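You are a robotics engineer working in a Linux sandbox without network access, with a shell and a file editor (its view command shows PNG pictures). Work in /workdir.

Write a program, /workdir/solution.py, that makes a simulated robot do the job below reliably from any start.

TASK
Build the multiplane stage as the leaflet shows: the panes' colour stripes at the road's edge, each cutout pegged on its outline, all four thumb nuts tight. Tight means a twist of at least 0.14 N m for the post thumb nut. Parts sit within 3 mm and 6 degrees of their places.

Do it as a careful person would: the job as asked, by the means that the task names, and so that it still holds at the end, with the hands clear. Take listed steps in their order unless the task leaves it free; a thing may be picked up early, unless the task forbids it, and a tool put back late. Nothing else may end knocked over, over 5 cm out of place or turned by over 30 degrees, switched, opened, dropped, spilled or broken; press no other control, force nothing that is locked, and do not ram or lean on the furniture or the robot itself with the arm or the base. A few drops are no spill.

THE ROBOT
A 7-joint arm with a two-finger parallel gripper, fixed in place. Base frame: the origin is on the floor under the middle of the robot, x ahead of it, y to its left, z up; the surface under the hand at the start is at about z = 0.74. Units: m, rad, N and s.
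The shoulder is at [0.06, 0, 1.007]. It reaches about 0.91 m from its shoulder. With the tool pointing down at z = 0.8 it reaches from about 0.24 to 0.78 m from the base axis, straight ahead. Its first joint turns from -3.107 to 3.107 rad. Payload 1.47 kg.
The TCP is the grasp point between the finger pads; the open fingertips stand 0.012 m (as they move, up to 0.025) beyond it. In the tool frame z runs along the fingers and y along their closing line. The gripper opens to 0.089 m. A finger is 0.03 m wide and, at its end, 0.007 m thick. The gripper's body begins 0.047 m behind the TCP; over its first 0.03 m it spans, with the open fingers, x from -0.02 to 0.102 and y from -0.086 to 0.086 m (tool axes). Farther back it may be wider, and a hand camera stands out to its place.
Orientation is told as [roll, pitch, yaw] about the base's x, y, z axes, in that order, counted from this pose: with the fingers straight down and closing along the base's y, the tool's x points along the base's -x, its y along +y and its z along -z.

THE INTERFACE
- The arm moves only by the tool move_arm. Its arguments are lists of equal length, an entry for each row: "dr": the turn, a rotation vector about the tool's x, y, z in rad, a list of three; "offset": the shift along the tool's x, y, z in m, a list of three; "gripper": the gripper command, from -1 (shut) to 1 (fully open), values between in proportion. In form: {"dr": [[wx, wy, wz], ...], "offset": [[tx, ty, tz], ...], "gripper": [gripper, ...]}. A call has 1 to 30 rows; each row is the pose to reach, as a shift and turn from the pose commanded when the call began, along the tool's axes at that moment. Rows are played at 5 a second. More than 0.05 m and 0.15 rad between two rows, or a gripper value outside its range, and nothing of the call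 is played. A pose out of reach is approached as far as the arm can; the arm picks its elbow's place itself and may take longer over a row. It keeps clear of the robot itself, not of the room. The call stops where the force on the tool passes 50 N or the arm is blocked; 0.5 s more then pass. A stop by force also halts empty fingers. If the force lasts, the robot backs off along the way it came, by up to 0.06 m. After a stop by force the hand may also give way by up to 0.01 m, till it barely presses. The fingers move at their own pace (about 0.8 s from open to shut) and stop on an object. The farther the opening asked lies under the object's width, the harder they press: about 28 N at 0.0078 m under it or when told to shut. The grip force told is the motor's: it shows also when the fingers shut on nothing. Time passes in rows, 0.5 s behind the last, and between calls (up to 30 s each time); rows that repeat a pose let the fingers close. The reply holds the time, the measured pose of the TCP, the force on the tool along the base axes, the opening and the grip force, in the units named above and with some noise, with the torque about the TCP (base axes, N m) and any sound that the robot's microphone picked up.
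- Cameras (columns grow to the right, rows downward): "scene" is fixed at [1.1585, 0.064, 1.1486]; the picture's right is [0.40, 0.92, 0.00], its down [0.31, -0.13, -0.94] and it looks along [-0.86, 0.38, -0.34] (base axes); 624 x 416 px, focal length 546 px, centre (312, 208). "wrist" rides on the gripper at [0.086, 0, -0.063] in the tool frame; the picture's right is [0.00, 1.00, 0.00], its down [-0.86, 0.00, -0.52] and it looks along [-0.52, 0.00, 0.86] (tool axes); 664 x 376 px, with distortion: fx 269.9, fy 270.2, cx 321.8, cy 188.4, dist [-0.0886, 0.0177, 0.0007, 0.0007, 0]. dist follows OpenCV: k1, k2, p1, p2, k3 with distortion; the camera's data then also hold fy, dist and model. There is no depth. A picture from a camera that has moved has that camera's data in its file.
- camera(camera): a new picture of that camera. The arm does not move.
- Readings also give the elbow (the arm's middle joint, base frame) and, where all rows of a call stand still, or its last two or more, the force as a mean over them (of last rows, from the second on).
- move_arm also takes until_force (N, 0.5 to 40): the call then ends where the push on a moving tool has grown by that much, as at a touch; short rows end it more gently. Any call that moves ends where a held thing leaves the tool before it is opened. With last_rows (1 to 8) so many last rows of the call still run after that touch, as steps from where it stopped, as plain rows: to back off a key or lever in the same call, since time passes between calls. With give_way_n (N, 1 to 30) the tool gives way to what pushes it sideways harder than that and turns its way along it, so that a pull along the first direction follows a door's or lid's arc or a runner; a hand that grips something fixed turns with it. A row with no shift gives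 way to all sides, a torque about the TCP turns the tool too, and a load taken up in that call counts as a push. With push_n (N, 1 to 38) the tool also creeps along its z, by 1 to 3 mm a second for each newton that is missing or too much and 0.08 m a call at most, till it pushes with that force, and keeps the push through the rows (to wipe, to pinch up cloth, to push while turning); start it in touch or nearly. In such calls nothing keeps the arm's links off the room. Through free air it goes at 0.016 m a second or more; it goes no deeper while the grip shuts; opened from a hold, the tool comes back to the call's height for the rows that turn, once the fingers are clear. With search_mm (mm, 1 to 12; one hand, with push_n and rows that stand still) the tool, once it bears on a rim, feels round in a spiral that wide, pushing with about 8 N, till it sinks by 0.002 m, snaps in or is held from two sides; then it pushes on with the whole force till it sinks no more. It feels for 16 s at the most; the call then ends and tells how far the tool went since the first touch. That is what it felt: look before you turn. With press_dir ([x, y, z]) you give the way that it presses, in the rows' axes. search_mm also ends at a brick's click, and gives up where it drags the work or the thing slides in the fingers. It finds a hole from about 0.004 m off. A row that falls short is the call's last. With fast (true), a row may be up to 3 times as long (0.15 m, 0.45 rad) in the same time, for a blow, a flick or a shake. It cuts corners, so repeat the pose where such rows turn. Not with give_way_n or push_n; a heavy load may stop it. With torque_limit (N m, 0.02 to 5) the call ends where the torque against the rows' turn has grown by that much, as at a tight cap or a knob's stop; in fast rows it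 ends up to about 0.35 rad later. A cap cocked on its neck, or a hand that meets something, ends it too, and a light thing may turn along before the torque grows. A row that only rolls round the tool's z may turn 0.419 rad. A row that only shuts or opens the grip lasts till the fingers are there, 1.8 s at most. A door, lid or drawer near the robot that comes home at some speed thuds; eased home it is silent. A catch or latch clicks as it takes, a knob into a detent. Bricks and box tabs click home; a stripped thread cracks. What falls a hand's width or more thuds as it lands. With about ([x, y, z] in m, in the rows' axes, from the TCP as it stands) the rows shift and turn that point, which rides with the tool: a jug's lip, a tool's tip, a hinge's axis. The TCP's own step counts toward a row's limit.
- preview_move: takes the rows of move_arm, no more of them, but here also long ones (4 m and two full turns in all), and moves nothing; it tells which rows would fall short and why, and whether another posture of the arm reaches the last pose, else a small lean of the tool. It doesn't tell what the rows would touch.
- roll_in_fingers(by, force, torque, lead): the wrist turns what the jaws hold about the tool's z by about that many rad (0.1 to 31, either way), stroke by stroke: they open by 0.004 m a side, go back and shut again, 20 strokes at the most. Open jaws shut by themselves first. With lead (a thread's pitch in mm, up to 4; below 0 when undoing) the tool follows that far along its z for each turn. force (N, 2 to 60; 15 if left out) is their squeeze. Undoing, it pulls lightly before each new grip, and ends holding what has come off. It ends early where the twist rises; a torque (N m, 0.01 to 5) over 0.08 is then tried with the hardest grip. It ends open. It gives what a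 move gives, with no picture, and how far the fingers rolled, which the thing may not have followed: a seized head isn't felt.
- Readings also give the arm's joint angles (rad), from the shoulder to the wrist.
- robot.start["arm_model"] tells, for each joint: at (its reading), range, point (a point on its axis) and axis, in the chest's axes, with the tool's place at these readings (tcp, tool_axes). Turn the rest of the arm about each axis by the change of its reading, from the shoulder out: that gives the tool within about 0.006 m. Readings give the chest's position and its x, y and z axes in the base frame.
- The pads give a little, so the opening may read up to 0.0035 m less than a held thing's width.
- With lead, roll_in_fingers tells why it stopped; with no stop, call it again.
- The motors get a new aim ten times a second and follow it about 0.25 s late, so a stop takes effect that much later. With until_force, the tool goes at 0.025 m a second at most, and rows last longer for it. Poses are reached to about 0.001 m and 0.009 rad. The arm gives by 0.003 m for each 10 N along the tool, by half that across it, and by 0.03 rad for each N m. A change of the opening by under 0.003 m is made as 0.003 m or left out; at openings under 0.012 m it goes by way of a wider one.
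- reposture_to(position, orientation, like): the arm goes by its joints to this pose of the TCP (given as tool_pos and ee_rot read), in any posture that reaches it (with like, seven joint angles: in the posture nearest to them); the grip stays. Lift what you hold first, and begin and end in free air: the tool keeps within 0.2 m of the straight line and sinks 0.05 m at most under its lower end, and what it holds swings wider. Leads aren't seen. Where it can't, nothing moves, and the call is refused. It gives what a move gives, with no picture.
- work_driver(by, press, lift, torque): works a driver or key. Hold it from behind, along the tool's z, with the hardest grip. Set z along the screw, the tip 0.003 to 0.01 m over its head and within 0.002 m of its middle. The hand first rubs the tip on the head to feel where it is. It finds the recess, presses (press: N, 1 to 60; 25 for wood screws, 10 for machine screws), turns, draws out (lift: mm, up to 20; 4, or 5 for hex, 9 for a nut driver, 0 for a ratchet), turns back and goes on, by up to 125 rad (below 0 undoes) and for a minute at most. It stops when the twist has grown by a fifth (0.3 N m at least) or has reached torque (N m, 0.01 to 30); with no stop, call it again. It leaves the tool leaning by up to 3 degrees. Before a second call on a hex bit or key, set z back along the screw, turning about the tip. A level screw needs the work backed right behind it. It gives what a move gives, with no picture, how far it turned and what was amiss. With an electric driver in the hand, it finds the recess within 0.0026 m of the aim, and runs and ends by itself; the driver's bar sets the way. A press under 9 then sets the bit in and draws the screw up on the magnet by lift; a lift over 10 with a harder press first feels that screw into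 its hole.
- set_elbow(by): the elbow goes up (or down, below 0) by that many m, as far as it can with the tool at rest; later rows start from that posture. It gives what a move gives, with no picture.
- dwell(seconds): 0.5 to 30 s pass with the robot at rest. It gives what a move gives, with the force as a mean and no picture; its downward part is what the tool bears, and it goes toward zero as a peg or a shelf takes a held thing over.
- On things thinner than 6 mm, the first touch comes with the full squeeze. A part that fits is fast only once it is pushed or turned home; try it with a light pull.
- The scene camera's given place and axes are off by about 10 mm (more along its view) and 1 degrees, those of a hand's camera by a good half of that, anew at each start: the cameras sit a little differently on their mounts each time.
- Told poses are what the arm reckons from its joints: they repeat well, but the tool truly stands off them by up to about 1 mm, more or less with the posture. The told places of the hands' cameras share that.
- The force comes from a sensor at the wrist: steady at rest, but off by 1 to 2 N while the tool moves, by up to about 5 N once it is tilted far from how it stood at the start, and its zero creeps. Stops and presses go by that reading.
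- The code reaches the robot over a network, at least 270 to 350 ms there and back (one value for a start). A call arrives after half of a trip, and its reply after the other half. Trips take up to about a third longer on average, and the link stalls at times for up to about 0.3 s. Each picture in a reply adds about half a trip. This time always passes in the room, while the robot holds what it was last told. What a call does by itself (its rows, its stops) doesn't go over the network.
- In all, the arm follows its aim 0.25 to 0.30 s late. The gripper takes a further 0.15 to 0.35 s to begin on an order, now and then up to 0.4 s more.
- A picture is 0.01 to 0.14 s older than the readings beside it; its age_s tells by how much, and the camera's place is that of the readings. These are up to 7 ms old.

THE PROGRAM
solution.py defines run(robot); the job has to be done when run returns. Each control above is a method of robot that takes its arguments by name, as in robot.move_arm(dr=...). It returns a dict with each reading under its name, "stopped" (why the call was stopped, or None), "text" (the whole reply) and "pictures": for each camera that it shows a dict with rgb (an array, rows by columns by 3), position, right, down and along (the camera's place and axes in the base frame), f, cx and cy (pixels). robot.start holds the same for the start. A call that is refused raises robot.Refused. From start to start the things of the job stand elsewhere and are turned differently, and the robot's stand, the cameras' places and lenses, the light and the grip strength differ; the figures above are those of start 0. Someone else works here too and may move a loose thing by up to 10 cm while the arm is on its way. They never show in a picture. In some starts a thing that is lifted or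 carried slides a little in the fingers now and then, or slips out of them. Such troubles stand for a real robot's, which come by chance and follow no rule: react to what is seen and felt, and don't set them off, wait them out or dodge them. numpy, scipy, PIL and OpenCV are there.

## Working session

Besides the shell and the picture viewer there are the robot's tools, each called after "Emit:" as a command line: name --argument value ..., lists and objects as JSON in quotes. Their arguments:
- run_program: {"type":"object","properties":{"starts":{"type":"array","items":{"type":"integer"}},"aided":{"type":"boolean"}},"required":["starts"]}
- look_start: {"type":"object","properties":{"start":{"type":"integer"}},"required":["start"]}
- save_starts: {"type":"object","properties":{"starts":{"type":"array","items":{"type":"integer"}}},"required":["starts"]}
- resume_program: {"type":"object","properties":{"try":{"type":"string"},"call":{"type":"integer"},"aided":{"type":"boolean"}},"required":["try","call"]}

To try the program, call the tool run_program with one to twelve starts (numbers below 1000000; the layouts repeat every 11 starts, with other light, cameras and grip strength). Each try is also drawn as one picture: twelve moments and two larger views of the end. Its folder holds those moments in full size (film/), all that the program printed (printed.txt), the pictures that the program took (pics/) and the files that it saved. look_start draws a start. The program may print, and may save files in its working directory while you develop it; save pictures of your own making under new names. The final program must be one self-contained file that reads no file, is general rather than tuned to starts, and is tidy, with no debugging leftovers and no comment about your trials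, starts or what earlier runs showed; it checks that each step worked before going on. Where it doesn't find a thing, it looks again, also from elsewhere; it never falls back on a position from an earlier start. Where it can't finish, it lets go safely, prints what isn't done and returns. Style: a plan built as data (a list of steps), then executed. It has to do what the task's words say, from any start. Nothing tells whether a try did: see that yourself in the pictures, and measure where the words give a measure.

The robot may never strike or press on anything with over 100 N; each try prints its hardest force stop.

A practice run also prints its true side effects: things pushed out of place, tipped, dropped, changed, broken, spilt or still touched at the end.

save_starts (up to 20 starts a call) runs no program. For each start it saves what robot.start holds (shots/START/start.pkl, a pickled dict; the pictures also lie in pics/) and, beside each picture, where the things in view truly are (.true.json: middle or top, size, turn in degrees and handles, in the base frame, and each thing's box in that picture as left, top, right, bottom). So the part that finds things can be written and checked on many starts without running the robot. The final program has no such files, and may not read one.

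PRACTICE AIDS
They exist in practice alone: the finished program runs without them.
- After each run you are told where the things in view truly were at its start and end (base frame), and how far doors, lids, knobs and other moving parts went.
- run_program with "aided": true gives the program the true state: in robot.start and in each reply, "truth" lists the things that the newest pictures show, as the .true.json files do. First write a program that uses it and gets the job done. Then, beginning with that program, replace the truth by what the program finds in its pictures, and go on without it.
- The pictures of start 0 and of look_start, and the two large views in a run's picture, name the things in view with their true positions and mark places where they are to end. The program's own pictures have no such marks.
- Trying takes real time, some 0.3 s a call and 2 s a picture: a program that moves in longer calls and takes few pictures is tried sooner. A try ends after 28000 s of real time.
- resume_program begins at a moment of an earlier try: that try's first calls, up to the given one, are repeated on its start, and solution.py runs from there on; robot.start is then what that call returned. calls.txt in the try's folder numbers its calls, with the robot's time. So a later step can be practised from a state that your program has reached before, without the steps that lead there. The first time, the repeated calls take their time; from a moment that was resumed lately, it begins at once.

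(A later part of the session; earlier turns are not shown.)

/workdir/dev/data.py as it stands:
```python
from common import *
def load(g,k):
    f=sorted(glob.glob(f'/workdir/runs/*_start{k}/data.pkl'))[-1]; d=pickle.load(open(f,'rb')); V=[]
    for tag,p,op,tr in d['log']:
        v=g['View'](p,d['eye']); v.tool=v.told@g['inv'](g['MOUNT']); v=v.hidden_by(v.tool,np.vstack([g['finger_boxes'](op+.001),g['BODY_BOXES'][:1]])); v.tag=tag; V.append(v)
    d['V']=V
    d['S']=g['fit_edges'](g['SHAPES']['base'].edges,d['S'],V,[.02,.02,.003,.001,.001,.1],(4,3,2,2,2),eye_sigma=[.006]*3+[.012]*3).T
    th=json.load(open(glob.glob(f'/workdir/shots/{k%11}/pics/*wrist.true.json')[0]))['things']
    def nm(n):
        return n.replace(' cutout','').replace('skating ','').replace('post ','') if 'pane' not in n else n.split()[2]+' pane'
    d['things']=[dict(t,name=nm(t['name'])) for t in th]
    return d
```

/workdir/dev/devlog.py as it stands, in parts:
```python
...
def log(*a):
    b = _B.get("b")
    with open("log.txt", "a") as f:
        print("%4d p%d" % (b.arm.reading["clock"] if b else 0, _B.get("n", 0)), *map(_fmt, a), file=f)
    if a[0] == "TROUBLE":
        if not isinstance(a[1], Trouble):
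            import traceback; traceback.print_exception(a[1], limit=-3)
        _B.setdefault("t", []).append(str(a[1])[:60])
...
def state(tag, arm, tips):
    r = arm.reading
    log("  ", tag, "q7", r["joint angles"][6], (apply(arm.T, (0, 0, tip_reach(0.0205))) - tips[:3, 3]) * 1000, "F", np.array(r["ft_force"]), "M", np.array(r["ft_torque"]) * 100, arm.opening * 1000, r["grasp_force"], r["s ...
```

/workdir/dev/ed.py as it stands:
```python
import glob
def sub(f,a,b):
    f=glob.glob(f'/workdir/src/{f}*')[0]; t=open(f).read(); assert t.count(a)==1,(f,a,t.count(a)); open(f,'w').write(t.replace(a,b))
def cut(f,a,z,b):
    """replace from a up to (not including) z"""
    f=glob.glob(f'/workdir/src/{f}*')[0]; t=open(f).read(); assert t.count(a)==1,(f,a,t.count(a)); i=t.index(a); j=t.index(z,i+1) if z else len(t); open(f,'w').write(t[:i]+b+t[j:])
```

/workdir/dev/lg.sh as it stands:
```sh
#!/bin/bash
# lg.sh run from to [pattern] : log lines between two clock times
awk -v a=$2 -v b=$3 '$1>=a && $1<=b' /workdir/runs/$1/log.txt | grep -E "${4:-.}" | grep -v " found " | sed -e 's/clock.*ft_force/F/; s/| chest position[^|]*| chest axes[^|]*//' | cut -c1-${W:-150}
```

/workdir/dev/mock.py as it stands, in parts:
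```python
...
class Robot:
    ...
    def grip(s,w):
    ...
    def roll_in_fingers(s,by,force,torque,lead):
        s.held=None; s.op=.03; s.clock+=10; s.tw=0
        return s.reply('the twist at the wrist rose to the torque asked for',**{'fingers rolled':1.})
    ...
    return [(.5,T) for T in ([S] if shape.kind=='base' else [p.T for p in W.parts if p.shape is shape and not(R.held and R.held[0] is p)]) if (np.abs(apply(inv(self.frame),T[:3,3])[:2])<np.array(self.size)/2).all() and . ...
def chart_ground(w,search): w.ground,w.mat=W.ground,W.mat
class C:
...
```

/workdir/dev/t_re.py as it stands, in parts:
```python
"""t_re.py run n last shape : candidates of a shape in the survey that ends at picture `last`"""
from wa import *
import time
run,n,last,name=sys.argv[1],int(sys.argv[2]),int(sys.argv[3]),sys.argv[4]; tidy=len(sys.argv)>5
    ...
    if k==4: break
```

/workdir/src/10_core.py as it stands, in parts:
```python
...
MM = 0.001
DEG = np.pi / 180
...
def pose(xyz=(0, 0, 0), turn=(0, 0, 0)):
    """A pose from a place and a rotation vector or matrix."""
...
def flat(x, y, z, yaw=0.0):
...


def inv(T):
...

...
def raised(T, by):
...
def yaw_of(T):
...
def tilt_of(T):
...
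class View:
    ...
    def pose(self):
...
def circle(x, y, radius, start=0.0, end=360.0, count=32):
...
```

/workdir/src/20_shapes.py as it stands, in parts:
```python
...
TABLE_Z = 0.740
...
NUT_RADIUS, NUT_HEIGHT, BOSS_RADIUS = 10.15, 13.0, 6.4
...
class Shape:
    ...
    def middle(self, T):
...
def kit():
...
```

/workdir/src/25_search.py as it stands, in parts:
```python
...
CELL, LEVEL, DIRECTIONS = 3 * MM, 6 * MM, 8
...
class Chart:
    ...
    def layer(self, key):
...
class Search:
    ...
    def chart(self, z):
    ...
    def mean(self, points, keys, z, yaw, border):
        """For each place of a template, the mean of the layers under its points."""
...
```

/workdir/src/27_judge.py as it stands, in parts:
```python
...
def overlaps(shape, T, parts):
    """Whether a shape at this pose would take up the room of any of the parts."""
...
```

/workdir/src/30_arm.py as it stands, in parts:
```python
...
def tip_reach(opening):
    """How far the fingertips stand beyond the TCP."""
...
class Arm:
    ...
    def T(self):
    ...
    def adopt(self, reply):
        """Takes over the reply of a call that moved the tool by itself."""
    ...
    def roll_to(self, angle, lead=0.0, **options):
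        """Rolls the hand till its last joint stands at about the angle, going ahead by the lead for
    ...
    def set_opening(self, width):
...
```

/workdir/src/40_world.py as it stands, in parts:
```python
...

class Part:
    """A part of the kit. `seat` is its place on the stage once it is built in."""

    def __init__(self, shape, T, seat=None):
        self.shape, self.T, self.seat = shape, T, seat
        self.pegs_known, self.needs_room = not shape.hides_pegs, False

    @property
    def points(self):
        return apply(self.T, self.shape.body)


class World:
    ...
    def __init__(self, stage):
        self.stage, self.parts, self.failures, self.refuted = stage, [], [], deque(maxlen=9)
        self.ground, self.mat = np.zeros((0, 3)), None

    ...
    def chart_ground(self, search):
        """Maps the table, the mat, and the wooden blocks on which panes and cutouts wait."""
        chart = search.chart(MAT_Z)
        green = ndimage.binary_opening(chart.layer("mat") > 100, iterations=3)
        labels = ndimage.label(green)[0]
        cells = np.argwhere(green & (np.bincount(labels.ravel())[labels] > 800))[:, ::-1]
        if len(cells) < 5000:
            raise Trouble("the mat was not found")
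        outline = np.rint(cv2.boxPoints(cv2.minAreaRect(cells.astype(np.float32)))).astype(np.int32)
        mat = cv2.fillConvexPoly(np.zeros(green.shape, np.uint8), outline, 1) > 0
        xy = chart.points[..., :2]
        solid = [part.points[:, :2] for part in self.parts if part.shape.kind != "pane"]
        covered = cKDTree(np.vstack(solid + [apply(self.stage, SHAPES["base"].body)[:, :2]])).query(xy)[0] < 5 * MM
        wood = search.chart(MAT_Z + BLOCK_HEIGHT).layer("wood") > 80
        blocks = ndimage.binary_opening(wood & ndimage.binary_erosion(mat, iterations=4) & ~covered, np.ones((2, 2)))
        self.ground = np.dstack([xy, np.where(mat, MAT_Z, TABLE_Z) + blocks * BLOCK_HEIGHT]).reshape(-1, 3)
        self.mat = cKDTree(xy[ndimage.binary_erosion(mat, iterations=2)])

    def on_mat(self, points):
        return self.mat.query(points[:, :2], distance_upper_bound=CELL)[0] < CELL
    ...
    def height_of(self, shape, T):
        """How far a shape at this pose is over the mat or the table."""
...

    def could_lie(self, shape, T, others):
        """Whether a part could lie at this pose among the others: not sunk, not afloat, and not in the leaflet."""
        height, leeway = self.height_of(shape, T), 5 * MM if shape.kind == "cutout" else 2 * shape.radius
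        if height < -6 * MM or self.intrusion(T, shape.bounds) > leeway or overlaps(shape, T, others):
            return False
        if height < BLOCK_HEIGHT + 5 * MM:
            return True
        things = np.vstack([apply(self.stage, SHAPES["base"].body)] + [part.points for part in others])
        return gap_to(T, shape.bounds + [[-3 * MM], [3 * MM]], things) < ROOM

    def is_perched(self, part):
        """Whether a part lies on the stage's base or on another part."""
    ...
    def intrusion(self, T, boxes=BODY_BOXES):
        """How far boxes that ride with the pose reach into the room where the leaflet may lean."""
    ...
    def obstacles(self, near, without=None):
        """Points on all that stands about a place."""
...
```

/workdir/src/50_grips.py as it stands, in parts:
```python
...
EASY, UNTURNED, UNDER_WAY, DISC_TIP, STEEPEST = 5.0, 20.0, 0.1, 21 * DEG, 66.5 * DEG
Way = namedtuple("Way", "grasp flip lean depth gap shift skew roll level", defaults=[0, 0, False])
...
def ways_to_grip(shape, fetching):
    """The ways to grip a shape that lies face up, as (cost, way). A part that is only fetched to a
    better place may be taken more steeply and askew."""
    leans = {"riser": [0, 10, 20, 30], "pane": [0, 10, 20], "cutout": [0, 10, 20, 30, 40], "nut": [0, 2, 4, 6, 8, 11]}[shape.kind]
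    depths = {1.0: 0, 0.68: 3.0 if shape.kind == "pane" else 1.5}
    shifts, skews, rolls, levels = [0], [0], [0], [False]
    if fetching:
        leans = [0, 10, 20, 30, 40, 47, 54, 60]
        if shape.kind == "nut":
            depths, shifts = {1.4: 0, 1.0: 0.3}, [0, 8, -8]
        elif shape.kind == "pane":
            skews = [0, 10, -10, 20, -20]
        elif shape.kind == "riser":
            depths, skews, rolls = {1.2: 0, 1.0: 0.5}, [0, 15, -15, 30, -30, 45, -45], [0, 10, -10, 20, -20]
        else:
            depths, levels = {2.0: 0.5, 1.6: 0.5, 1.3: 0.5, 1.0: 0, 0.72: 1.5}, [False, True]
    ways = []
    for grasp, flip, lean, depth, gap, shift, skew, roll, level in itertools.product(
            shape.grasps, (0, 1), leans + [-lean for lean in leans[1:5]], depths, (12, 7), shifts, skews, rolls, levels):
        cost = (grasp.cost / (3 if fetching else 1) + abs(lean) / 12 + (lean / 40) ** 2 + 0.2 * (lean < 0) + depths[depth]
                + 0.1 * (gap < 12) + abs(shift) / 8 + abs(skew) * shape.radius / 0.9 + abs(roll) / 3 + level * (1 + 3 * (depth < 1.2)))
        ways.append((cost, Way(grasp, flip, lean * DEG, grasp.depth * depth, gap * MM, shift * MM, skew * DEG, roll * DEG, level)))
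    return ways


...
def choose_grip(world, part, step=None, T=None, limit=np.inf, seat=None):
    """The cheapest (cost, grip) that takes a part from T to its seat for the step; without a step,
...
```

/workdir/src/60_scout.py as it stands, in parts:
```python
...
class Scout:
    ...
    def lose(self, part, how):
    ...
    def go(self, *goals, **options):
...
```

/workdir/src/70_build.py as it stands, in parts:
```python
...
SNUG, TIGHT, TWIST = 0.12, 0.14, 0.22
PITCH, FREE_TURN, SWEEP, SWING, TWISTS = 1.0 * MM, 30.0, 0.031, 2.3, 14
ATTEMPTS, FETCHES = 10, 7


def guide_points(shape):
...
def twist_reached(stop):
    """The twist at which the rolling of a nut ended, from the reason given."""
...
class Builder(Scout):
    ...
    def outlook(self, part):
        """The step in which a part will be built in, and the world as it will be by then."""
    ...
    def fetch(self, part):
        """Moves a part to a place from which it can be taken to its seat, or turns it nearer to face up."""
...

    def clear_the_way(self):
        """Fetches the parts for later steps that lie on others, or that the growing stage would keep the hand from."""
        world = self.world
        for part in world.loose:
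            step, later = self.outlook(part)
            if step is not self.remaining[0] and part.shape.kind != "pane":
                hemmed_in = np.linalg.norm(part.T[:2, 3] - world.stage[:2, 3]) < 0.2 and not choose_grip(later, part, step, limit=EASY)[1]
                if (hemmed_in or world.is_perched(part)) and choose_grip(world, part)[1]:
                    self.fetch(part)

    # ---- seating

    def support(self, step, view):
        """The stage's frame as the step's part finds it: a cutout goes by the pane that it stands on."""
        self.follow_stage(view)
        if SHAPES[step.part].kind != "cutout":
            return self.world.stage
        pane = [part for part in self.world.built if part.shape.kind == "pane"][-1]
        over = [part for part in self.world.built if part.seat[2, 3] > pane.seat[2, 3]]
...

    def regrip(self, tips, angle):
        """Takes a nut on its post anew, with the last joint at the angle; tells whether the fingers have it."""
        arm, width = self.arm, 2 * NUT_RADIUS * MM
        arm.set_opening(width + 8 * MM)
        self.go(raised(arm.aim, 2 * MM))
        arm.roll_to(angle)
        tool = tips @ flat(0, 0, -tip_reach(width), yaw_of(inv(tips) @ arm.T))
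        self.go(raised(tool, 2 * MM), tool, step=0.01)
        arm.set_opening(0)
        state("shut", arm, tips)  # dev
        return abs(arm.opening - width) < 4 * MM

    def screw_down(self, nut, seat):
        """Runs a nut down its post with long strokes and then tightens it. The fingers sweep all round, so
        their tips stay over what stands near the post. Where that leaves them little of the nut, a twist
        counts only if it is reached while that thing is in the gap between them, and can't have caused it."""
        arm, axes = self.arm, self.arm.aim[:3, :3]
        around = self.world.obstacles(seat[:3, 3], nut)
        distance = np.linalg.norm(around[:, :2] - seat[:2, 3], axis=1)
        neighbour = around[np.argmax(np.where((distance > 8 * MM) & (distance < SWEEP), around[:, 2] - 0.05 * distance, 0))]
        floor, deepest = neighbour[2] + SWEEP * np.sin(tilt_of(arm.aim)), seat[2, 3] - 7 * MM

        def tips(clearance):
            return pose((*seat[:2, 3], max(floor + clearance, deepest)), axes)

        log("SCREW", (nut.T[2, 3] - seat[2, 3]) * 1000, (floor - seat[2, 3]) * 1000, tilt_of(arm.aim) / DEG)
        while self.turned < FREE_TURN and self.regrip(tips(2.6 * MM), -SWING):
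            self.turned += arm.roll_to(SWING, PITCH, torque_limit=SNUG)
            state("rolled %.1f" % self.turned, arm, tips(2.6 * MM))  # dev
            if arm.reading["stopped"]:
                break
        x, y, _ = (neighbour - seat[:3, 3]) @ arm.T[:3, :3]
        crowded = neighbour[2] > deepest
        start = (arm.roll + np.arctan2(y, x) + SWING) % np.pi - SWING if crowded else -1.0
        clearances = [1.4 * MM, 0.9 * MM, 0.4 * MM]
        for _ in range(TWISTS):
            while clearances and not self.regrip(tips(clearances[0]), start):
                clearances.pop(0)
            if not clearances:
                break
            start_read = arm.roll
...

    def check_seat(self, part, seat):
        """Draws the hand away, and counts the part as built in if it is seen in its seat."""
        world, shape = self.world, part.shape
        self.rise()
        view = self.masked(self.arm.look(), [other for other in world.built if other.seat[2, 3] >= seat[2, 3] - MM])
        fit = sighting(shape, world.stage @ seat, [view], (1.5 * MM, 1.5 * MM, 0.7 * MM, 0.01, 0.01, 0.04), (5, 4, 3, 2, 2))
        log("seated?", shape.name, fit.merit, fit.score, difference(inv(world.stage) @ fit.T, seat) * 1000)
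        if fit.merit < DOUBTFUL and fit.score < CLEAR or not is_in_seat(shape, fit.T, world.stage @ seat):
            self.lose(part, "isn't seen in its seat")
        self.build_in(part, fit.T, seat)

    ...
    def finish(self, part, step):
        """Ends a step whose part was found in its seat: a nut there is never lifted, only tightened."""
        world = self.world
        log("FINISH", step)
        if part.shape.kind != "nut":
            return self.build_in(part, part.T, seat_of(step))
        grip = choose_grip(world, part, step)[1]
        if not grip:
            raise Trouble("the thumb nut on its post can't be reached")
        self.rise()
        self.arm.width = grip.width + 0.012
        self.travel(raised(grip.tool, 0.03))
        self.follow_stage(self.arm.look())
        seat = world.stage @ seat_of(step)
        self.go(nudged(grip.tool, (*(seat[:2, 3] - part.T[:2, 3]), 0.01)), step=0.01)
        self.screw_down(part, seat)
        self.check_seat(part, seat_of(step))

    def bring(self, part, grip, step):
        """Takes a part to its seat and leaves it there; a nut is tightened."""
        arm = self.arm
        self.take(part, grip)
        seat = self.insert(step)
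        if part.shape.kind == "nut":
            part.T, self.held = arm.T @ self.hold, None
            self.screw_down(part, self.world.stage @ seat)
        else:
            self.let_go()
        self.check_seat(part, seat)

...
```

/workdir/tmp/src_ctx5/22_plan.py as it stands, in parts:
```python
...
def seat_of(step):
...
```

View /workdir/tmp/a.png

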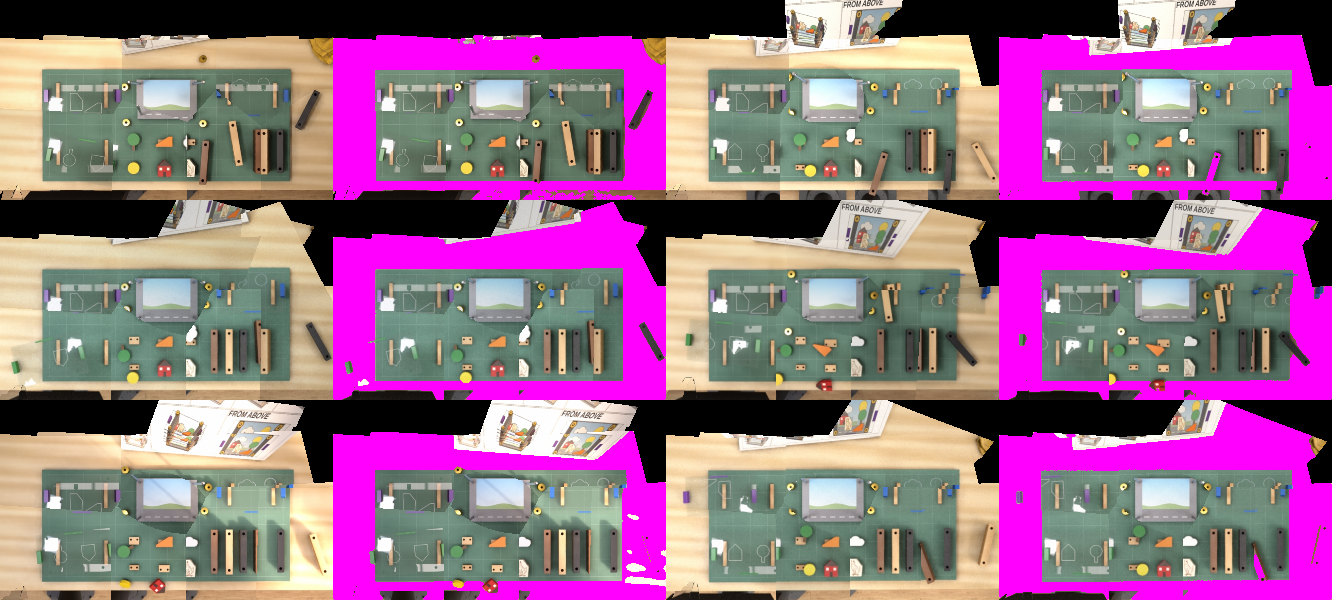

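```bash
cd /workdir/dev; export OMP_NUM_THREADS=1; cat > e_tmp.py <<'EOF'
from ed import *
sub('40','''class Part:
    """A part of the kit.''','''def wide_areas(mask, opening):
    """A chart's mask without its thin and small patches."""
    labels = ndimage.label(ndimage.binary_opening(mask, iterations=opening))[0]
    return (labels > 0) & (np.bincount(labels.ravel())[labels] > 800)


class Part:
    """A part of the kit.''')
sub('40','''        self.ground, self.mat = np.zeros((0, 3)), None''','''        self.ground, self.mat, self.bare = np.zeros((0, 3)), None, None''')
sub('40','''        green = ndimage.binary_opening(chart.layer("mat") > 100, iterations=3)
        labels = ndimage.label(green)[0]
        cells = np.argwhere(green & (np.bincount(labels.ravel())[labels] > 800))[:, ::-1]
''','''        green = wide_areas(chart.layer("mat") > 100, 3)
        cells = np.argwhere(green)[:, ::-1]
''')
sub('40','''        self.mat = cKDTree(xy[ndimage.binary_erosion(mat, iterations=2)])
''','''        self.mat = cKDTree(xy[ndimage.binary_erosion(mat, iterations=2)])
        self.bare = cKDTree(xy[mat | wide_areas(search.chart(TABLE_Z).layer("wood") > 30, 1)])
''')
sub('40','''    def could_lie(self, shape, T, others):
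        """Whether a part could lie at this pose among the others: not sunk, not afloat, and not in the leaflet."""
        height, leeway = self.height_of(shape, T), 5 * MM if shape.kind == "cutout" else 2 * shape.radius
        if height < -6 * MM or self.intrusion(T, shape.bounds) > leeway or overlaps(shape, T, others):
            return False
''','''    def may_be_printed(self, shape, T):
        """Whether a shape at this pose would lie where the leaflet may be, and not in the midst of the bare table."""
        if self.intrusion(T, shape.bounds) <= (5 * MM if shape.kind == "cutout" else 2 * shape.radius):
            return False
        ring = circle(*shape.middle(T)[:2], shape.radius + 0.01, count=16)
        return self.height_of(shape, T) > 5 * MM or np.mean(self.bare.query(ring, distance_upper_bound=CELL)[0] < CELL) < 0.6

    def could_lie(self, shape, T, others):
        """Whether a part could lie at this pose among the others: not sunk, not afloat, and not in the leaflet."""
        height = self.height_of(shape, T)
        if height < -6 * MM or self.may_be_printed(shape, T) or overlaps(shape, T, others):
            return False
''')
EOF
python e_tmp.py; sed -i 's/def chart_ground(w,search): w.ground,w.mat=W.ground,W.mat/def chart_ground(w,search): w.ground,w.mat,w.bare=W.ground,W.mat,W.bare/' mock.py; time python t_re.py 022_start99 46 46 "thumb nut"; W=170 ./lg.sh 022_start89 0 5000 "TROUBLE|TAKE|PUT DOWN|INSPECT|STEP|missing" | head -80
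```

```text
022_start99 thumb nut 0.68 <-115.8 -70.8 3.5 y0.7 t0.5> 4
022_start99 thumb nut 0.73 <113.5 -73.8 3.1 y-0.7 t1.0> 4
022_start99 thumb nut 0.69 <-117.0 38.6 2.7 y0.5 t0.9> 4
022_start99 thumb nut 0.62 <105.3 120.5 -6.2 y-1.1 t2.2> 4
022_start99 thumb nut 0.38 <-55.4 163.4 -6.4 y-40.7 t84.2> 11
  86 p16 INSPECT medium riser 0.582 0.892 0.991 <429.0 -25.3 5.2 y5.5 t3.2>
  86 p16 missing []
  86 p16 TAKE thumb nut <117.0 -38.3 2.9 y0.1 t0.0> g0,0/105 f1 l0 d10
 118 p19 PUT DOWN <33.6 -158.5 3.0 y120.0 t0.0>
 164 p23 INSPECT thumb nut 0.512 0.668 0 <33.8 -158.7 2.7 y59.1 t1.6>
 164 p23 TAKE thumb nut <119.8 59.2 2.9 y-0.2 t0.0> g0,0/45 f0 l20 d7
 200 p26 PUT DOWN <198.6 -80.5 2.9 y-75.0 t0.0>
 244 p30 INSPECT thumb nut 0.516 0.72 0 <199.0 -81.0 2.7 y52.8 t2.8>
 244 p30 TAKE thumb nut <-121.1 26.1 3.0 y-7.2 t0.0> g0,0/105 f1 l0 d10
 270 p33 PUT DOWN <-131.4 -92.5 3.0 y135.0 t0.0>
 276 p33 TROUBLE the thumb nut slipped out of the fingers
 347 p43 INSPECT thumb nut 0.508 0.609 0.939 <-151.5 -60.2 -1.0 y-94.9 t91.6>
 371 p46 INSPECT thumb nut 0.303 0.422 0.26 <76.3 -199.4 13.7 y-78.6 t104.0>
 396 p49 INSPECT thumb nut 0.293 0.4 0.921 <-158.1 -61.9 -4.7 y-144.8 t165.2>
 396 p49 missing []
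 396 p49 TAKE thumb nut <-151.5 -60.2 0.0 y-68.5 t90.0> g0,0/1015 f0 l15 d2 sh-10
 445 p52 PUT DOWN <-124.9 -53.3 -0.4 y60.0 t106.0>
 487 p56 INSPECT thumb nut 0.518 0.609 0.938 <-121.8 -55.7 -1.0 y60.0 t95.0>
 487 p56 STEP tall riser(74,0) 0.0706
 487 p56 TAKE tall riser <271.0 -144.9 19.9 y-1.4 t0.0> g0,0/0 f0 l0 d13
 535 p61 STEP tall riser(-74,0) 12
 535 p61 TAKE tall riser <430.4 -196.3 10.8 y38.4 t0.0> g0,0/0 f1 l10 d16 sk15
 554 p64 PUT DOWN <-14.3 -83.4 20.0 y90.0 t0.0>
 594 p68 INSPECT tall riser 0.813 0.938 0.994 <-14.5 -83.8 19.5 y90.0 t0.1>
 594 p68 STEP tall riser(-74,0) 0.356
 594 p68 TAKE tall riser <-14.5 -83.8 20.0 y90.0 t0.0> g0,0/0 f1 l0 d13
 643 p73 STEP blue pane(0,0) 0.445
 643 p73 TAKE blue pane <254.5 15.8 0.8 y0.0 t0.0> g-97,0/0 f0 l0 d12
 684 p78 STEP sun(36,32) 3.54
 684 p78 TAKE sun <-99.9 -223.2 3.7 y-169.7 t22.1> g0,0/150 f0 l-10 d6
 715 p81 PUT DOWN <153.9 -49.6 4.5 y-135.0 t21.0>
 757 p85 INSPECT sun 0.77 0.938 0 <156.9 -49.2 2.9 y17.3 t21.7>
 757 p85 STEP sun(36,32) 1.37
 757 p85 TAKE sun <156.9 -49.2 3.3 y41.6 t21.7> g0,0/150 f0 l10 d6
 796 p90 STEP cloud(-29,31) 2.51
 796 p90 TAKE cloud <75.2 -123.3 6.2 y0.2 t0.0> g0,0/90 f1 l0 d6 gap7
 828 p95 STEP medium riser(74,0) 1.56
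 828 p95 TAKE medium riser <145.5 -149.5 14.1 y0.2 t0.0> g0,0/0 f0 l0 d9
 867 p100 STEP medium riser(-74,0) 12
 867 p100 TAKE medium riser <428.6 -23.6 6.0 y5.9 t0.0> g0,-48/0 f0 l30 d16 sk-15
 887 p103 PUT DOWN <100.0 -134.2 14.1 y45.0 t0.0>
 930 p107 INSPECT medium riser 0.69 0.867 0.993 <103.6 -135.4 20.3 y45.1 t7.8>
 930 p107 STEP medium riser(-74,0) 1.58
 930 p107 TAKE medium riser <103.6 -135.4 20.5 y45.1 t7.8> g0,0/0 f0 l0 d9
 982 p112 STEP green pane(0,0) 2.96
 982 p112 TAKE green pane <-311.5 -146.4 1.0 y10.2 t3.8> g-97,0/0 f0 l0 d12
1036 p118 STEP tree(40,0) 1.37
1036 p118 TAKE tree <-105.2 -142.4 5.3 y-156.6 t10.0> g0,0/90 f0 l0 d6
1091 p125 STEP house(-38,3) 3.99
1091 p125 TAKE house <-22.1 -187.8 6.5 y-174.9 t19.8> g0,0/90 f1 l0 d4 gap7
1131 p130 STEP low riser(74,0) 2.8
1131 p130 TAKE low riser <345.3 -148.6 8.4 y0.3 t0.0> g0,-36/0 f0 l0 d13
1172 p135 STEP low riser(-74,0) 3.26
1172 p135 TAKE low riser <217.4 -191.6 8.4 y16.1 t0.0> g0,48/0 f0 l0 d13
1215 p140 STEP purple pane(0,0) 0.024
1215 p140 TAKE purple pane <-255.6 14.5 1.4 y0.3 t0.0> g-97,0/0 f0 l0 d12
1249 p145 STEP ramp(31,-35) 2.18
1249 p145 TAKE ramp <-11.1 -123.8 6.5 y0.3 t0.0> g0,-11/0 f0 l10 d6
1282 p150 STEP cat(-15,-18) 0.189
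1282 p150 TAKE cat <76.0 -197.1 6.4 y0.2 t0.0> g-3,0/90 f1 l0 d6
1317 p155 STEP thumb nut(-74,-48) 0.0135
1317 p155 TAKE thumb nut <-169.9 -81.7 3.5 y-0.0 t0.0> g0,0/0 f0 l0 d7
1487 p160 STEP thumb nut(74,48) 0.682
1487 p160 TAKE thumb nut <199.4 -80.4 3.2 y52.9 t0.0> g0,0/90 f1 l2 d7
1673 p165 STEP thumb nut(-74,48) 0.0327
1673 p165 TAKE thumb nut <34.1 -157.9 3.3 y59.3 t0.0> g0,0/75 f1 l0 d7
1867 p171 STEP thumb nut(74,-48) 12
1867 p171 TROUBLE the thumb nut can't be gripped where it lies
1946 p181 INSPECT thumb nut 0.541 0.679 0.954 <-123.4 -56.4 -0.9 y1.7 t92.0>
1963 p184 INSPECT thumb nut 0.308 0.454 0 <9.8 31.2 4.9 y152.0 t98.8>
1979 p187 INSPECT thumb nut 0.309 0.446 0 <42.6 51.4 3.6 y-13.2 t121.1>
1979 p187 missing []
1979 p187 STEP thumb nut(74,-48) 12
1979 p187 TROUBLE the thumb nut can't be gripped where it lies
2063 p197 INSPECT thumb nut 0.507 0.65 0.852 <-123.5 -56.3 -0.9 y89.5 t91.9>
2081 p200 INSPECT thumb nut 0.395 0.424 0 <17.5 -10.5 1.9 y0.7 t76.3>
2096 p203 INSPECT thumb nut 0.426 0.559 0 <-119.5 37.9 8.8 y83.0 t78.5>
2096 p203 missing []
2096 p203 STEP thumb nut(74,-48) 12
2096 p203 TROUBLE the thumb nut can't be gripped where it lies
real	0m14.853s
user	0m14.697s
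sys	0m0.623s
```

```bash
cd /workdir/dev; grep -n "thumb nut(74,-48)" ../runs/022_start95/log.txt | head; W=190 ./lg.sh 022_start95 1780 5000 | head -70
```

```text
622:2087 p207 STEP thumb nut(74,-48) 2.25
629:2108 p210 INSERT thumb nut(74,-48) 0.129
665:2343 p221 FINISH thumb nut(74,-48)
1783 p201 hold 0.63 [-0.1 -0.1 -0.2 0.2 0.2 -0.0] slid 0.647 [-0.3 -0.2 -0.2 -0.4 40.8 -0.1]
1783 p201 stage 0.488 158 [-0.1 -0.6 0.0 -0.0 0.0 2.3]
1789 p201 settled 0.189
1791 p201 lower True 5.55 [1.6 2.6 -0.9] [0.09, 0.0, -0.01]
1792 p201 lower True 5.55 [0.4 0.5 0.3] [0.02, -0.01, -0.01]
1792 p201 nut at 6.14
1798 p201 pulled 2.42 True 0.484 [1.8 -0.6 -0.9]
1798 p201 SCREW 6.24 -12.9 180
1807 p201    shut q7 -2.08 [1.1 -2.4 -0.8] F [0.4 -5.1 0.5] M [-15.0 5.0 1.0] 20.7 28.1 None
1810 p201    rolled 6.8 q7 2.08 [1.3 -1.2 -1.2] F [1.8 -2.0 -0.2] M [-12.0 7.0 1.0] 19.6 28.1 None
1819 p201    shut q7 -2.08 [0.8 -2.4 -0.4] F [-0.1 -4.5 0.6] M [-13.0 2.0 -1.0] 20.7 27.4 None
1822 p201    rolled 11.2 q7 2.07 [2.3 -2.9 -1.1] F [2.6 -4.7 0.5] M [-10.0 1.0 3.0] 20.7 28.1 None
1832 p201    shut q7 -2.07 [1.4 -2.1 0.0] F [0.6 -4.5 0.2] M [-9.0 1.0 -2.0] 19.6 27.7 None
1835 p201    rolled 15.6 q7 2.08 [2.1 -2.5 -0.8] F [2.4 -3.7 0.1] M [-12.0 0.0 2.0] 19.1 28.3 None
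1844 p201    shut q7 -2.07 [0.7 -2.2 -0.1] F [0.0 -4.9 0.6] M [-14.0 3.0 -1.0] 20.7 27.9 None
1847 p201    rolled 19.9 q7 2.07 [2.2 -2.9 -0.8] F [2.5 -4.8 0.6] M [-16.0 -11.0 2.0] 20.7 27.6 None
1857 p201    shut q7 -2.08 [1.9 -1.6 -0.7] F [0.9 -3.9 0.2] M [-5.0 3.0 -1.0] 19.1 27.6 None
1860 p201    rolled 24.3 q7 2.07 [1.4 -1.9 -1.3] F [1.5 -3.6 1.5] M [-19.0 11.0 1.0] 19.6 27.9 None
1869 p201    shut q7 -2.07 [0.1 -2.3 -0.6] F [0.2 -4.4 0.4] M [-4.0 8.0 -1.0] 20.7 28 None
1872 p201    rolled 28.7 q7 2.07 [2.4 -2.9 -1.3] F [2.4 -5.3 0.9] M [-19.0 -1.0 1.0] 20.7 28.2 None
1881 p201    shut q7 -2.06 [1.0 -2.0 -0.2] F [0.7 -3.5 0.4] M [-13.0 4.0 -2.0] 19.1 28.2 None
1885 p201    rolled 33.0 q7 2.07 [2.0 -2.0 -0.7] F [1.9 -4.5 0.4] M [-8.0 -8.0 1.0] 19.1 27.9 None
1893 p201    shut q7 -0.843 [0.9 0.2 -0.3] F [2.7 1.1 -0.3] M [4.0 4.0 -1.0] 19.6 27.7 None
1912 p201    tightened 2.8 q7 2.02 [1.2 -1.5 -0.9] F [0.1 0.1 0.1] M [-1.0 3.0 -1.0] 29.7 0 the twist at the wrist rose to the torque asked for
1913 p202 seated? thumb nut 0.589 0.735 [1.7 -1.5 -0.4 -0.6 -0.3 -0.6]
1913 p202 STEP thumb nut(-74,48) 0.944
1913 p202 TAKE thumb nut <-54.5 -114.3 3.5 y-16.2 t0.0> g0,0/29 f1 l0 d7
1917 p203 refit thumb nut 0.72 0.864 0.864 [-0.3 0.4 0.1 -0.1 0.0 0.2] tilt 0.00411
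1919 p204 refit thumb nut 0.611 0.756 0.665 [0.1 -0.1 -0.0 -1.7 -2.1 1.7] tilt 0.153
1925 p204 gripped 0.0207 0.0203 [0.3 -0.3 0.0 -1.1 -2.7 -0.7]
1929 p205 hold 0.707 [-0.1 -0.1 -0.1 0.1 1.4 -0.0] slid 0.717 [0.0 -0.1 -0.2 0.7 12.7 0.0]
1929 p205 INSERT thumb nut(-74,48) 0.000147
1936 p206 hold 0.639 [-0.1 -0.1 -0.1 0.1 -0.2 -0.0] slid 0.651 [-0.3 -0.1 0.0 -0.3 18.3 -0.0]
1936 p206 stage 0.454 156 [-0.2 -1.2 0.1 -0.0 -0.0 -2.6]
1938 p206 settled 0.318
1940 p206 lower True 6.96 [0.3 -0.2 0.1] [-0.02, 0.06, 0.0]
1941 p206 lower True 6.96 [0.1 0.0 0.0] [-0.02, 0.02, -0.01]
1941 p206 nut at 6.96
1946 p206 pulled 2.23 True 0.254 [0.8 2.8 -1.0]
1946 p206 SCREW 6.86 -12.8 180
1955 p206    shut q7 -1.98 [-0.1 -0.2 0.1] F [-0.3 1.4 0.1] M [-2.0 -1.0 -2.0] 20.7 28.3 None
1958 p206    rolled 6.5 q7 2 [0.1 0.3 -0.6] F [1.5 2.8 -0.5] M [7.0 12.0 2.0] 19.6 27.7 None
1967 p206    shut q7 -2.01 [-0.1 -0.3 -0.3] F [0.2 0.6 -0.3] M [-1.0 6.0 -1.0] 20.7 27.9 None
1970 p206    rolled 10.8 q7 2 [1.0 -0.5 -1.1] F [1.5 -0.6 -0.4] M [-9.0 5.0 0.0] 20.7 28.2 None
1979 p206    shut q7 -2.01 [-0.2 -0.3 -0.4] F [0.0 -0.1 -0.5] M [-5.0 -2.0 0.0] 19.6 27.8 None
1982 p206    rolled 15.1 q7 2.01 [0.8 -0.3 -1.0] F [1.8 -0.7 0.0] M [-5.0 2.0 -2.0] 19.6 27.9 None
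1991 p206    shut q7 -2 [0.3 -0.2 -0.4] F [0.0 0.5 -0.6] M [-1.0 3.0 -1.0] 20.7 27.6 None
1994 p206    rolled 19.5 q7 2 [0.8 -0.2 -1.1] F [0.8 0.2 -0.4] M [-13.0 9.0 -3.0] 20.7 27.9 None
2003 p206    shut q7 -2 [0.3 -0.3 -0.0] F [-0.2 0.4 -0.2] M [-4.0 -4.0 -1.0] 19.1 28.1 None
2006 p206    rolled 23.8 q7 2 [0.7 -0.3 -0.5] F [0.2 -0.1 -0.3] M [1.0 4.0 -4.0] 19.1 27.9 None
2015 p206    shut q7 -2.01 [-0.2 -0.2 0.3] F [-0.1 0.9 0.1] M [-6.0 0.0 0.0] 20.7 27.8 None
2018 p206    rolled 28.1 q7 2 [0.7 -0.4 -0.2] F [1.8 -0.4 0.0] M [-10.0 7.0 -2.0] 20.7 27.5 None
2027 p206    shut q7 -2.01 [0.3 -0.2 0.2] F [0.5 -0.9 -0.5] M [-5.0 -1.0 -1.0] 19.6 27.6 None
2030 p206    rolled 32.4 q7 2.01 [0.3 -0.0 -0.5] F [0.9 1.0 0.4] M [-8.0 10.0 -3.0] 19.6 27.8 None
2038 p206    shut q7 -0.803 [0.4 -0.2 0.1] F [1.3 0.9 -0.1] M [-5.0 7.0 1.0] 19.6 27.3 None
2047 p206    tightened 3.0 q7 2.02 [0.6 -0.3 -0.4] F [0.4 0.5 -0.5] M [-7.0 6.0 0.0] 29.7 0.1 None
2055 p206    shut q7 -0.778 [0.0 0.6 0.3] F [2.2 1.3 -0.6] M [4.0 5.0 0.0] 19.6 27.8 None
2063 p206    tightened 3.0 q7 2.01 [1.0 -0.6 -0.0] F [0.5 0.4 -0.4] M [-6.0 9.0 0.0] 29.7 0 None
2071 p206    shut q7 -0.792 [-0.4 0.8 0.1] F [-1.3 0.9 0.9] M [-1.0 10.0 2.0] 20.5 28.3 None
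2085 p206    tightened 0.7 q7 -0.34 [0.1 1.3 0.1] F [0.6 0.2 -0.4] M [-3.0 9.0 0.0] 30.8 0.1 the twist at the wrist rose to the torque asked for
2087 p207 seated? thumb nut 0.717 0.841 [0.3 0.6 -0.1 0.2 0.1 -0.2]
2087 p207 STEP thumb nut(74,-48) 2.25
2087 p207 TAKE thumb nut <-131.0 -83.3 3.4 y38.8 t0.0> g0,0/90 f0 l0 d7
2095 p207 straightened [0.475, 0.26, 0.934, 2.039, -0.255, 0.956, -2.278] [1.295, 0.122, 0.059, 2.0, -0.01, 1.016, -2.452] None
2096 p208 refit thumb nut 0.809 0.935 0.935 [-0.4 0.2 -0.0 -0.9 0.0 -0.1] tilt 0.0516
2099 p209 refit thumb nut 0.617 0.78 0.65 [0.0 -0.1 0.2 -0.8 0.2 0.5] tilt 0.0479
2105 p209 gripped 0.0207 0.0203 [-0.1 -0.2 -1.0 4.7 -4.5 4.9]
2108 p210 hold 0.674 [0.0 0.0 0.0 -0.1 0.8 0.0] slid 0.683 [0.0 0.0 -0.0 -1.0 10.7 0.1]
2108 p210 INSERT thumb nut(74,-48) 0.129
2118 p211 hold 0.725 [-0.0 -0.1 0.0 0.4 1.3 0.0] slid 0.731 [-0.0 -0.1 -0.0 1.4 9.0 0.1]
```

```bash
cd /workdir/dev; W=170 ./lg.sh 022_start95 2118 5000 | grep -v "refit\|stage " | head -70; for r in 92 93 94 96 97 98 101; do echo "== $r"; awk '/STEP thumb nut\(74,-48\)/{f=1} f' ../runs/022_start$r/log.txt | grep -E "tightened|TROUBLE|shut q7 .* [0-9]\.[0-9]+ 2[0-9]" | cut -c1-130 | sed -e 's/F \[[^]]*\] M \[[^]]*\]//'; done
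```

```text
2118 p211 hold 0.725 [-0.0 -0.1 0.0 0.4 1.3 0.0] slid 0.731 [-0.0 -0.1 -0.0 1.4 9.0 0.1]
2123 p211 settled 0.284
2125 p211 lower True 6.28 [0.4 -0.6 -0.4] [-0.06, 0.01, -0.01]
2127 p211 lower True 6.28 [0.4 0.2 -0.3] [-0.06, 0.0, -0.02]
2127 p211 nut at 6.38
2131 p211 pulled 1.2 True -0.109 [0.3 -0.2 -0.9]
2131 p211 SCREW 6.08 -4.82 180
2140 p211    shut q7 -1.99 [-1.5 -0.5 0.3] F [0.0 -1.1 0.0] M [-6.0 5.0 2.0] 20.5 27.7 None
2144 p211    rolled 5.5 q7 2 [-0.9 -0.7 0.1] F [2.7 -0.9 1.9] M [-10.0 4.0 2.0] 20.5 27.1 None
2153 p211    shut q7 -2.01 [-1.5 -0.5 0.4] F [-0.2 -1.4 -0.3] M [-7.0 2.0 -1.0] 20.7 27.7 None
2156 p211    rolled 9.8 q7 1.99 [-1.2 -0.0 -0.1] F [0.5 -0.1 1.9] M [-3.0 13.0 -3.0] 19.1 27.8 None
2165 p211    shut q7 -2.02 [-1.9 -0.4 0.5] F [0.2 0.6 -0.1] M [-3.0 0.0 0.0] 20.7 27.8 None
2168 p211    rolled 14.1 q7 2.01 [-0.5 -1.5 -0.2] F [1.3 -3.7 2.6] M [-6.0 4.0 1.0] 20.7 27.6 None
2177 p211    shut q7 -2 [-1.1 -0.5 -0.1] F [0.4 -0.1 -0.1] M [4.0 4.0 -1.0] 19.6 28 None
2180 p211    rolled 18.4 q7 2 [-1.0 -0.6 -0.3] F [2.2 -1.0 -0.4] M [-4.0 3.0 -3.0] 19.6 27.9 None
2189 p211    shut q7 -2.01 [-1.4 -0.7 0.3] F [0.2 -0.4 -0.5] M [-2.0 5.0 -1.0] 20.7 28.5 None
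2193 p211    rolled 22.8 q7 2 [-0.8 -0.9 -0.1] F [2.3 -1.4 1.4] M [-9.0 7.0 1.0] 20.7 27.9 None
2201 p211    shut q7 -2.01 [-1.4 -0.5 -0.7] F [0.7 1.0 -0.2] M [-6.0 6.0 -2.0] 19.6 28.1 None
2204 p211    rolled 27.1 q7 2.02 [-0.8 -0.8 -1.1] F [2.0 -1.9 -0.7] M [-2.0 7.0 1.0] 19.6 28.6 None
2213 p211    shut q7 -2.03 [-1.5 -0.7 -0.2] F [0.0 -1.0 -0.5] M [-8.0 5.0 -2.0] 20.7 27.8 None
2217 p211    rolled 31.4 q7 2.02 [-0.8 -1.0 -0.9] F [2.1 -1.2 -0.7] M [-7.0 4.0 -3.0] 20.7 27.7 None
2224 p211    shut q7 0.855 [-1.8 -0.6 0.4] F [0.8 -0.3 -0.3] M [-2.0 5.0 -1.0] 19.1 27.9 None
2241 p211    tightened 3.0 q7 1.75 [-2.3 -0.7 0.1] F [0.3 0.1 -0.4] M [-2.0 5.0 -1.0] 29.7 0.1 None
2247 p211    shut q7 0.857 [0.3 -0.5 0.2] F [0.5 -2.5 0.4] M [-7.0 4.0 -2.0] 19.1 28 None
2262 p211    tightened 1.5 q7 2.69 [-1.1 -0.7 -0.2] F [-0.1 0.2 -0.5] M [-2.0 -1.0 -1.0] 29.7 0.1 the twist at the wrist rose to the torque asked for
2270 p211    shut q7 0.908 [-0.2 0.8 2.4] F [0.5 -0.1 0.5] M [-1.0 3.0 -1.0] 0 22.6 stopped in row 2: the held thing left the tool; the commanded pose is now the measured
2277 p211    shut q7 0.775 [-0.0 0.8 2.7] F [0.9 0.4 0.9] M [-1.0 6.0 0.0] 0 22.6 None
2284 p211    shut q7 0.768 [-0.2 1.5 3.2] F [-0.1 1.6 1.6] M [0.0 -2.0 0.0] 0 22.6 None
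2286 p211 TROUBLE the thumb nut doesn't get tight
2310 p218 relocate [np.float64(0.64), np.float64(0.64), np.float64(0.26), np.float64(0.29)] [0.5 0.3 -0.0 0.0 -0.0 -6.8]
2342 p220 straightened [1.726, 0.658, -1.012, 1.59, 0.86, 1.211, 1.574] [0.812, 0.4, 0.19, 1.593, 0.183, 1.042, 1.965] None
2343 p221 INSPECT thumb nut 0.592 0.74 0 <73.9 -47.9 93.6 y0.8 t1.3>
2343 p221 missing []
2343 p221 FINISH thumb nut(74,-48)
2351 p222 SCREW -0.374 -5.01 180
2360 p222    shut q7 -1.79 [-1.1 0.3 -0.9] F [0.4 -1.1 -0.1] M [-15.0 9.0 -4.0] 20.7 27.9 None
2372 p222    tightened 0.4 q7 -1.42 [-1.1 0.4 -0.6] F [0.4 0.0 -0.1] M [-1.0 8.0 0.0] 31.5 0 the twist at the wrist rose to the torque asked for
2373 p223 seated? thumb nut 0.674 0.742 [0.1 0.0 0.0 0.1 -0.1 0.5]
== 92
1575 p151    tightened 2.7 q7 -0.471 [1.3 -2.2 5.0]  0 22.8 the grip shut on nothing
1591 p151    tightened 3.0 q7 1.33 [-0.5 -0.9 -0.3]  30.8 0 None
1637 p151    tightened 3.0 q7 0.19 [0.1 -0.7 0.5]  31.6 0.1 None
1681 p151    tightened 2.2 q7 0.297 [0.2 -1.7 4.0]  32 0 it turns too hard, or the strokes slip, 
1691 p151 TROUBLE the thumb nut doesn't get tight
1851 p165    tightened 0.0 q7 -1.4 [-0.0 1.6 -0.1]  29.6 0 the twist at the wrist rose to the tor
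== 93
1814 p169    tightened 3.0 q7 0.798 [-0.3 -0.2 0.0]  29.5 0.1 None
1838 p169    tightened 2.3 q7 -0.81 [-0.0 -1.3 -0.3]  29.5 0 the twist at the wrist rose to the
1857 p169    tightened 0.0 q7 -1.89 [-0.1 -0.0 0.0]  31 0.1 the twist at the wrist rose to the 
== 94
1774 p158    tightened 3.0 q7 0.84 [-0.2 -0.4 -0.1]  31.5 0 None
1799 p158    tightened 2.5 q7 -0.442 [-0.2 -0.4 -1.3]  31.5 0.1 the twist at the wrist rose to th
1818 p158    tightened 0.2 q7 -1.82 [-0.1 -0.6 -0.3]  31.5 0 the twist at the wrist rose to the to
== 96
1953 p178    tightened 3.0 q7 1.59 [-0.3 0.3 0.0]  31.7 0.1 None
1975 p178    tightened 1.4 q7 2.22 [-0.1 0.6 -0.1]  30.8 0 the twist at the wrist rose to the tor
2000 p178    tightened 2.1 q7 2.96 [0.1 0.4 -0.2]  29.7 0 the twist at the wrist rose to the tor
2023 p178    tightened 1.4 q7 2.29 [-0.0 0.4 0.1]  30.8 0.1 the twist at the wrist rose to the t
2042 p178    tightened 0.0 q7 0.78 [-0.3 0.6 -0.1]  29.7 0.1 the twist at the wrist rose to the 
== 97
2185 p214    tightened 3.0 q7 0.857 [0.1 -0.5 -0.6]  31.6 0 None
2220 p214    tightened 2.5 q7 -0.757 [1.0 0.3 1.8]  0 22.6 the grip shut on nothing
2240 p214    tightened 0.2 q7 -1.9 [-0.6 -0.3 -0.7]  30.8 0 the twist at the wrist rose to the t
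== 98
1699 p151    tightened 3.0 q7 0.799 [-0.0 -0.4 0.1]  29.6 0 None
1724 p151    tightened 2.4 q7 -0.401 [-0.1 -0.5 -0.8]  29.6 0.1 the twist at the wrist rose to t
1744 p151    tightened 0.3 q7 -1.81 [0.2 -0.4 0.0]  31.6 0.1 the twist at the wrist rose to the t
== 101
1763 p165    tightened 3.0 q7 1.63 [-0.2 -0.5 0.1]  31.6 0 None
1795 p165    tightened 2.3 q7 1.71 [-0.6 -0.4 -0.1]  31.6 0.2 the twist at the wrist rose to t
1815 p165    tightened 0.2 q7 1.07 [-0.5 -0.8 -0.6]  31.6 0.1 the twist at the wrist rose to t
```

```bash
cd /workdir/dev; export OMP_NUM_THREADS=1; cat > e_tmp.py <<'EOF'
from ed import *
sub('50','''        ways.append((cost, Way(grasp, flip, lean * DEG, grasp.depth * depth, gap * MM, shift * MM, skew * DEG, roll * DEG, level)))
''','''        if not (shift and lean):
            ways.append((cost, Way(grasp, flip, lean * DEG, grasp.depth * depth, gap * MM, shift * MM, skew * DEG, roll * DEG, level)))
''')
cut('70','''    def clear_the_way(self):''','''    # ---- seating''','''    def clear_the_way(self):
        """Fetches the parts for later steps that lie on others, or that the growing stage would keep the hand from."""
        world = self.world
        for part, limit in itertools.product(world.loose, (EASY, 2 * EASY, 2 * EASY, 2 * EASY)):
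            step, later = self.outlook(part)
            if step is not self.remaining[0] and part.shape.kind != "pane":
                hemmed_in = np.linalg.norm(part.T[:2, 3] - world.stage[:2, 3]) < 0.2 and not choose_grip(later, part, step, limit=limit)[1]
                if (hemmed_in or world.is_perched(part)) and choose_grip(world, part)[1]:
                    self.fetch(part)

''')
cut('70','''    def regrip(self, tips, angle):''','''    def check_seat(''','''    def regrip(self, tips, angle):
        """Takes a nut on its post anew, with the last joint at the angle; tells whether the fingers have it."""
        arm, width = self.arm, 2 * NUT_RADIUS * MM
        arm.set_opening(width + 8 * MM)
        self.go(raised(arm.aim, 7 * MM))
        arm.roll_to(angle)
        tool = tips @ flat(0, 0, -tip_reach(width), yaw_of(inv(tips) @ arm.T))
        self.go(raised(tool, 7 * MM), raised(tool, 2 * MM), tool, step=0.01)
        arm.set_opening(0)
        state("shut", arm, tips)  # dev
        return abs(arm.opening - width) < 4 * MM

    def twist(self, tips, angle, by):
        """Takes a nut anew and rolls it on by so much; returns why that ended early, if it did."""
        arm = self.arm
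        if not self.regrip(tips, angle):
            return NO_GRIP
        reply = arm.adopt(arm.robot.roll_in_fingers(by=by, force=15, torque=TWIST, lead=PITCH / MM))
        arm.width = arm.opening
        state("tightened %.1f of %.1f" % (reply["fingers rolled"], by), arm, tips)  # dev
        return reply["stopped"] or ""

    def screw_down(self, nut, seat, axes):
        """Runs a nut down its post with long strokes and then tightens it. The fingers sweep all round, so
        their tips stay over what stands near the post. Where that leaves them little of the nut, only a
        short twist with a deep grip counts, while that thing is in the gap between the fingers."""
        arm = self.arm
        around = self.world.obstacles(seat[:3, 3], nut)
        distance = np.linalg.norm(around[:, :2] - seat[:2, 3], axis=1)
        neighbour = around[np.argmax(np.where((distance > 8 * MM) & (distance < SWEEP), around[:, 2] - 0.05 * distance, 0))]
        floor, deepest = neighbour[2] + SWEEP * np.sin(tilt_of(axes)), seat[2, 3] - 7 * MM

        def tips(clearance):
            return pose((*seat[:2, 3], max(floor + clearance, deepest)), axes)

        log("SCREW", (nut.T[2, 3] - seat[2, 3]) * 1000, (floor - seat[2, 3]) * 1000, tilt_of(axes) / DEG, tilt_of(arm.aim) / DEG)
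        while self.turned < FREE_TURN and self.regrip(tips(2.6 * MM), -SWING):
            self.turned += arm.roll_to(SWING, PITCH, torque_limit=SNUG)
            state("rolled %.1f" % self.turned, arm, tips(2.6 * MM))  # dev
            if arm.reading["stopped"]:
                break
        for _ in range(TWISTS):
            stop = self.twist(tips(1.4 * MM), -1.0, 3)
            if stop and neighbour[2] > deepest:
                x, y, _ = (neighbour - seat[:3, 3]) @ arm.T[:3, :3]
                stop = self.twist(tips(-np.inf), (arm.roll + np.arctan2(y, x) - 0.1 + SWING) % np.pi - SWING, 0.4)
            if twist_reached(stop) >= 1.2 * TIGHT:
                return
            if stop == NO_GRIP:
                break
        arm.set_opening(2 * NUT_RADIUS * MM + 8 * MM)
        self.lose(nut, "doesn't get tight")

''')
sub('70','''        self.screw_down(part, seat)
        self.check_seat(part, seat_of(step))''','''        self.screw_down(part, seat, grip.tool[:3, :3])
        self.check_seat(part, seat_of(step))''')
sub('70','''            self.screw_down(part, self.world.stage @ seat)
''','''            self.screw_down(part, self.world.stage @ seat, (self.world.stage @ seat @ inv(self.grip.holds[0]))[:3, :3])
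''')
sub('70','''ATTEMPTS, FETCHES = 10, 7
''','''ATTEMPTS, FETCHES = 10, 7
NO_GRIP = "the fingers missed the nut"
''')
EOF
python e_tmp.py; for r in 95 96 93; do echo == $r; grep -n "TROUBLE" ../runs/022_start$r/log.txt | cut -c1-120; done; grep -n "fell short" ../runs/022_start*/log.txt | cut -c1-120
```

```text
== 95
65: 266 p36 TROUBLE the thumb nut slipped out of the fingers
126: 576 p67 TROUBLE the tall riser slipped out of the fingers
277:1013 p116 TROUBLE the sun would not go into its seat
659:2286 p211 TROUBLE the thumb nut doesn't get tight
== 96
255: 686 p85 TROUBLE the sun would not go into its seat
== 93
99: 377 p48 TROUBLE the tall riser has something in the way of the fingers
221: 756 p96 TROUBLE the arm fell short
226: 764 p96 TROUBLE the arm fell short
../runs/022_start89/log.txt:601:2869 p295 TROUBLE the arm fell short
../runs/022_start93/log.txt:221: 756 p96 TROUBLE the arm fell short
../runs/022_start93/log.txt:226: 764 p96 TROUBLE the arm fell short
```

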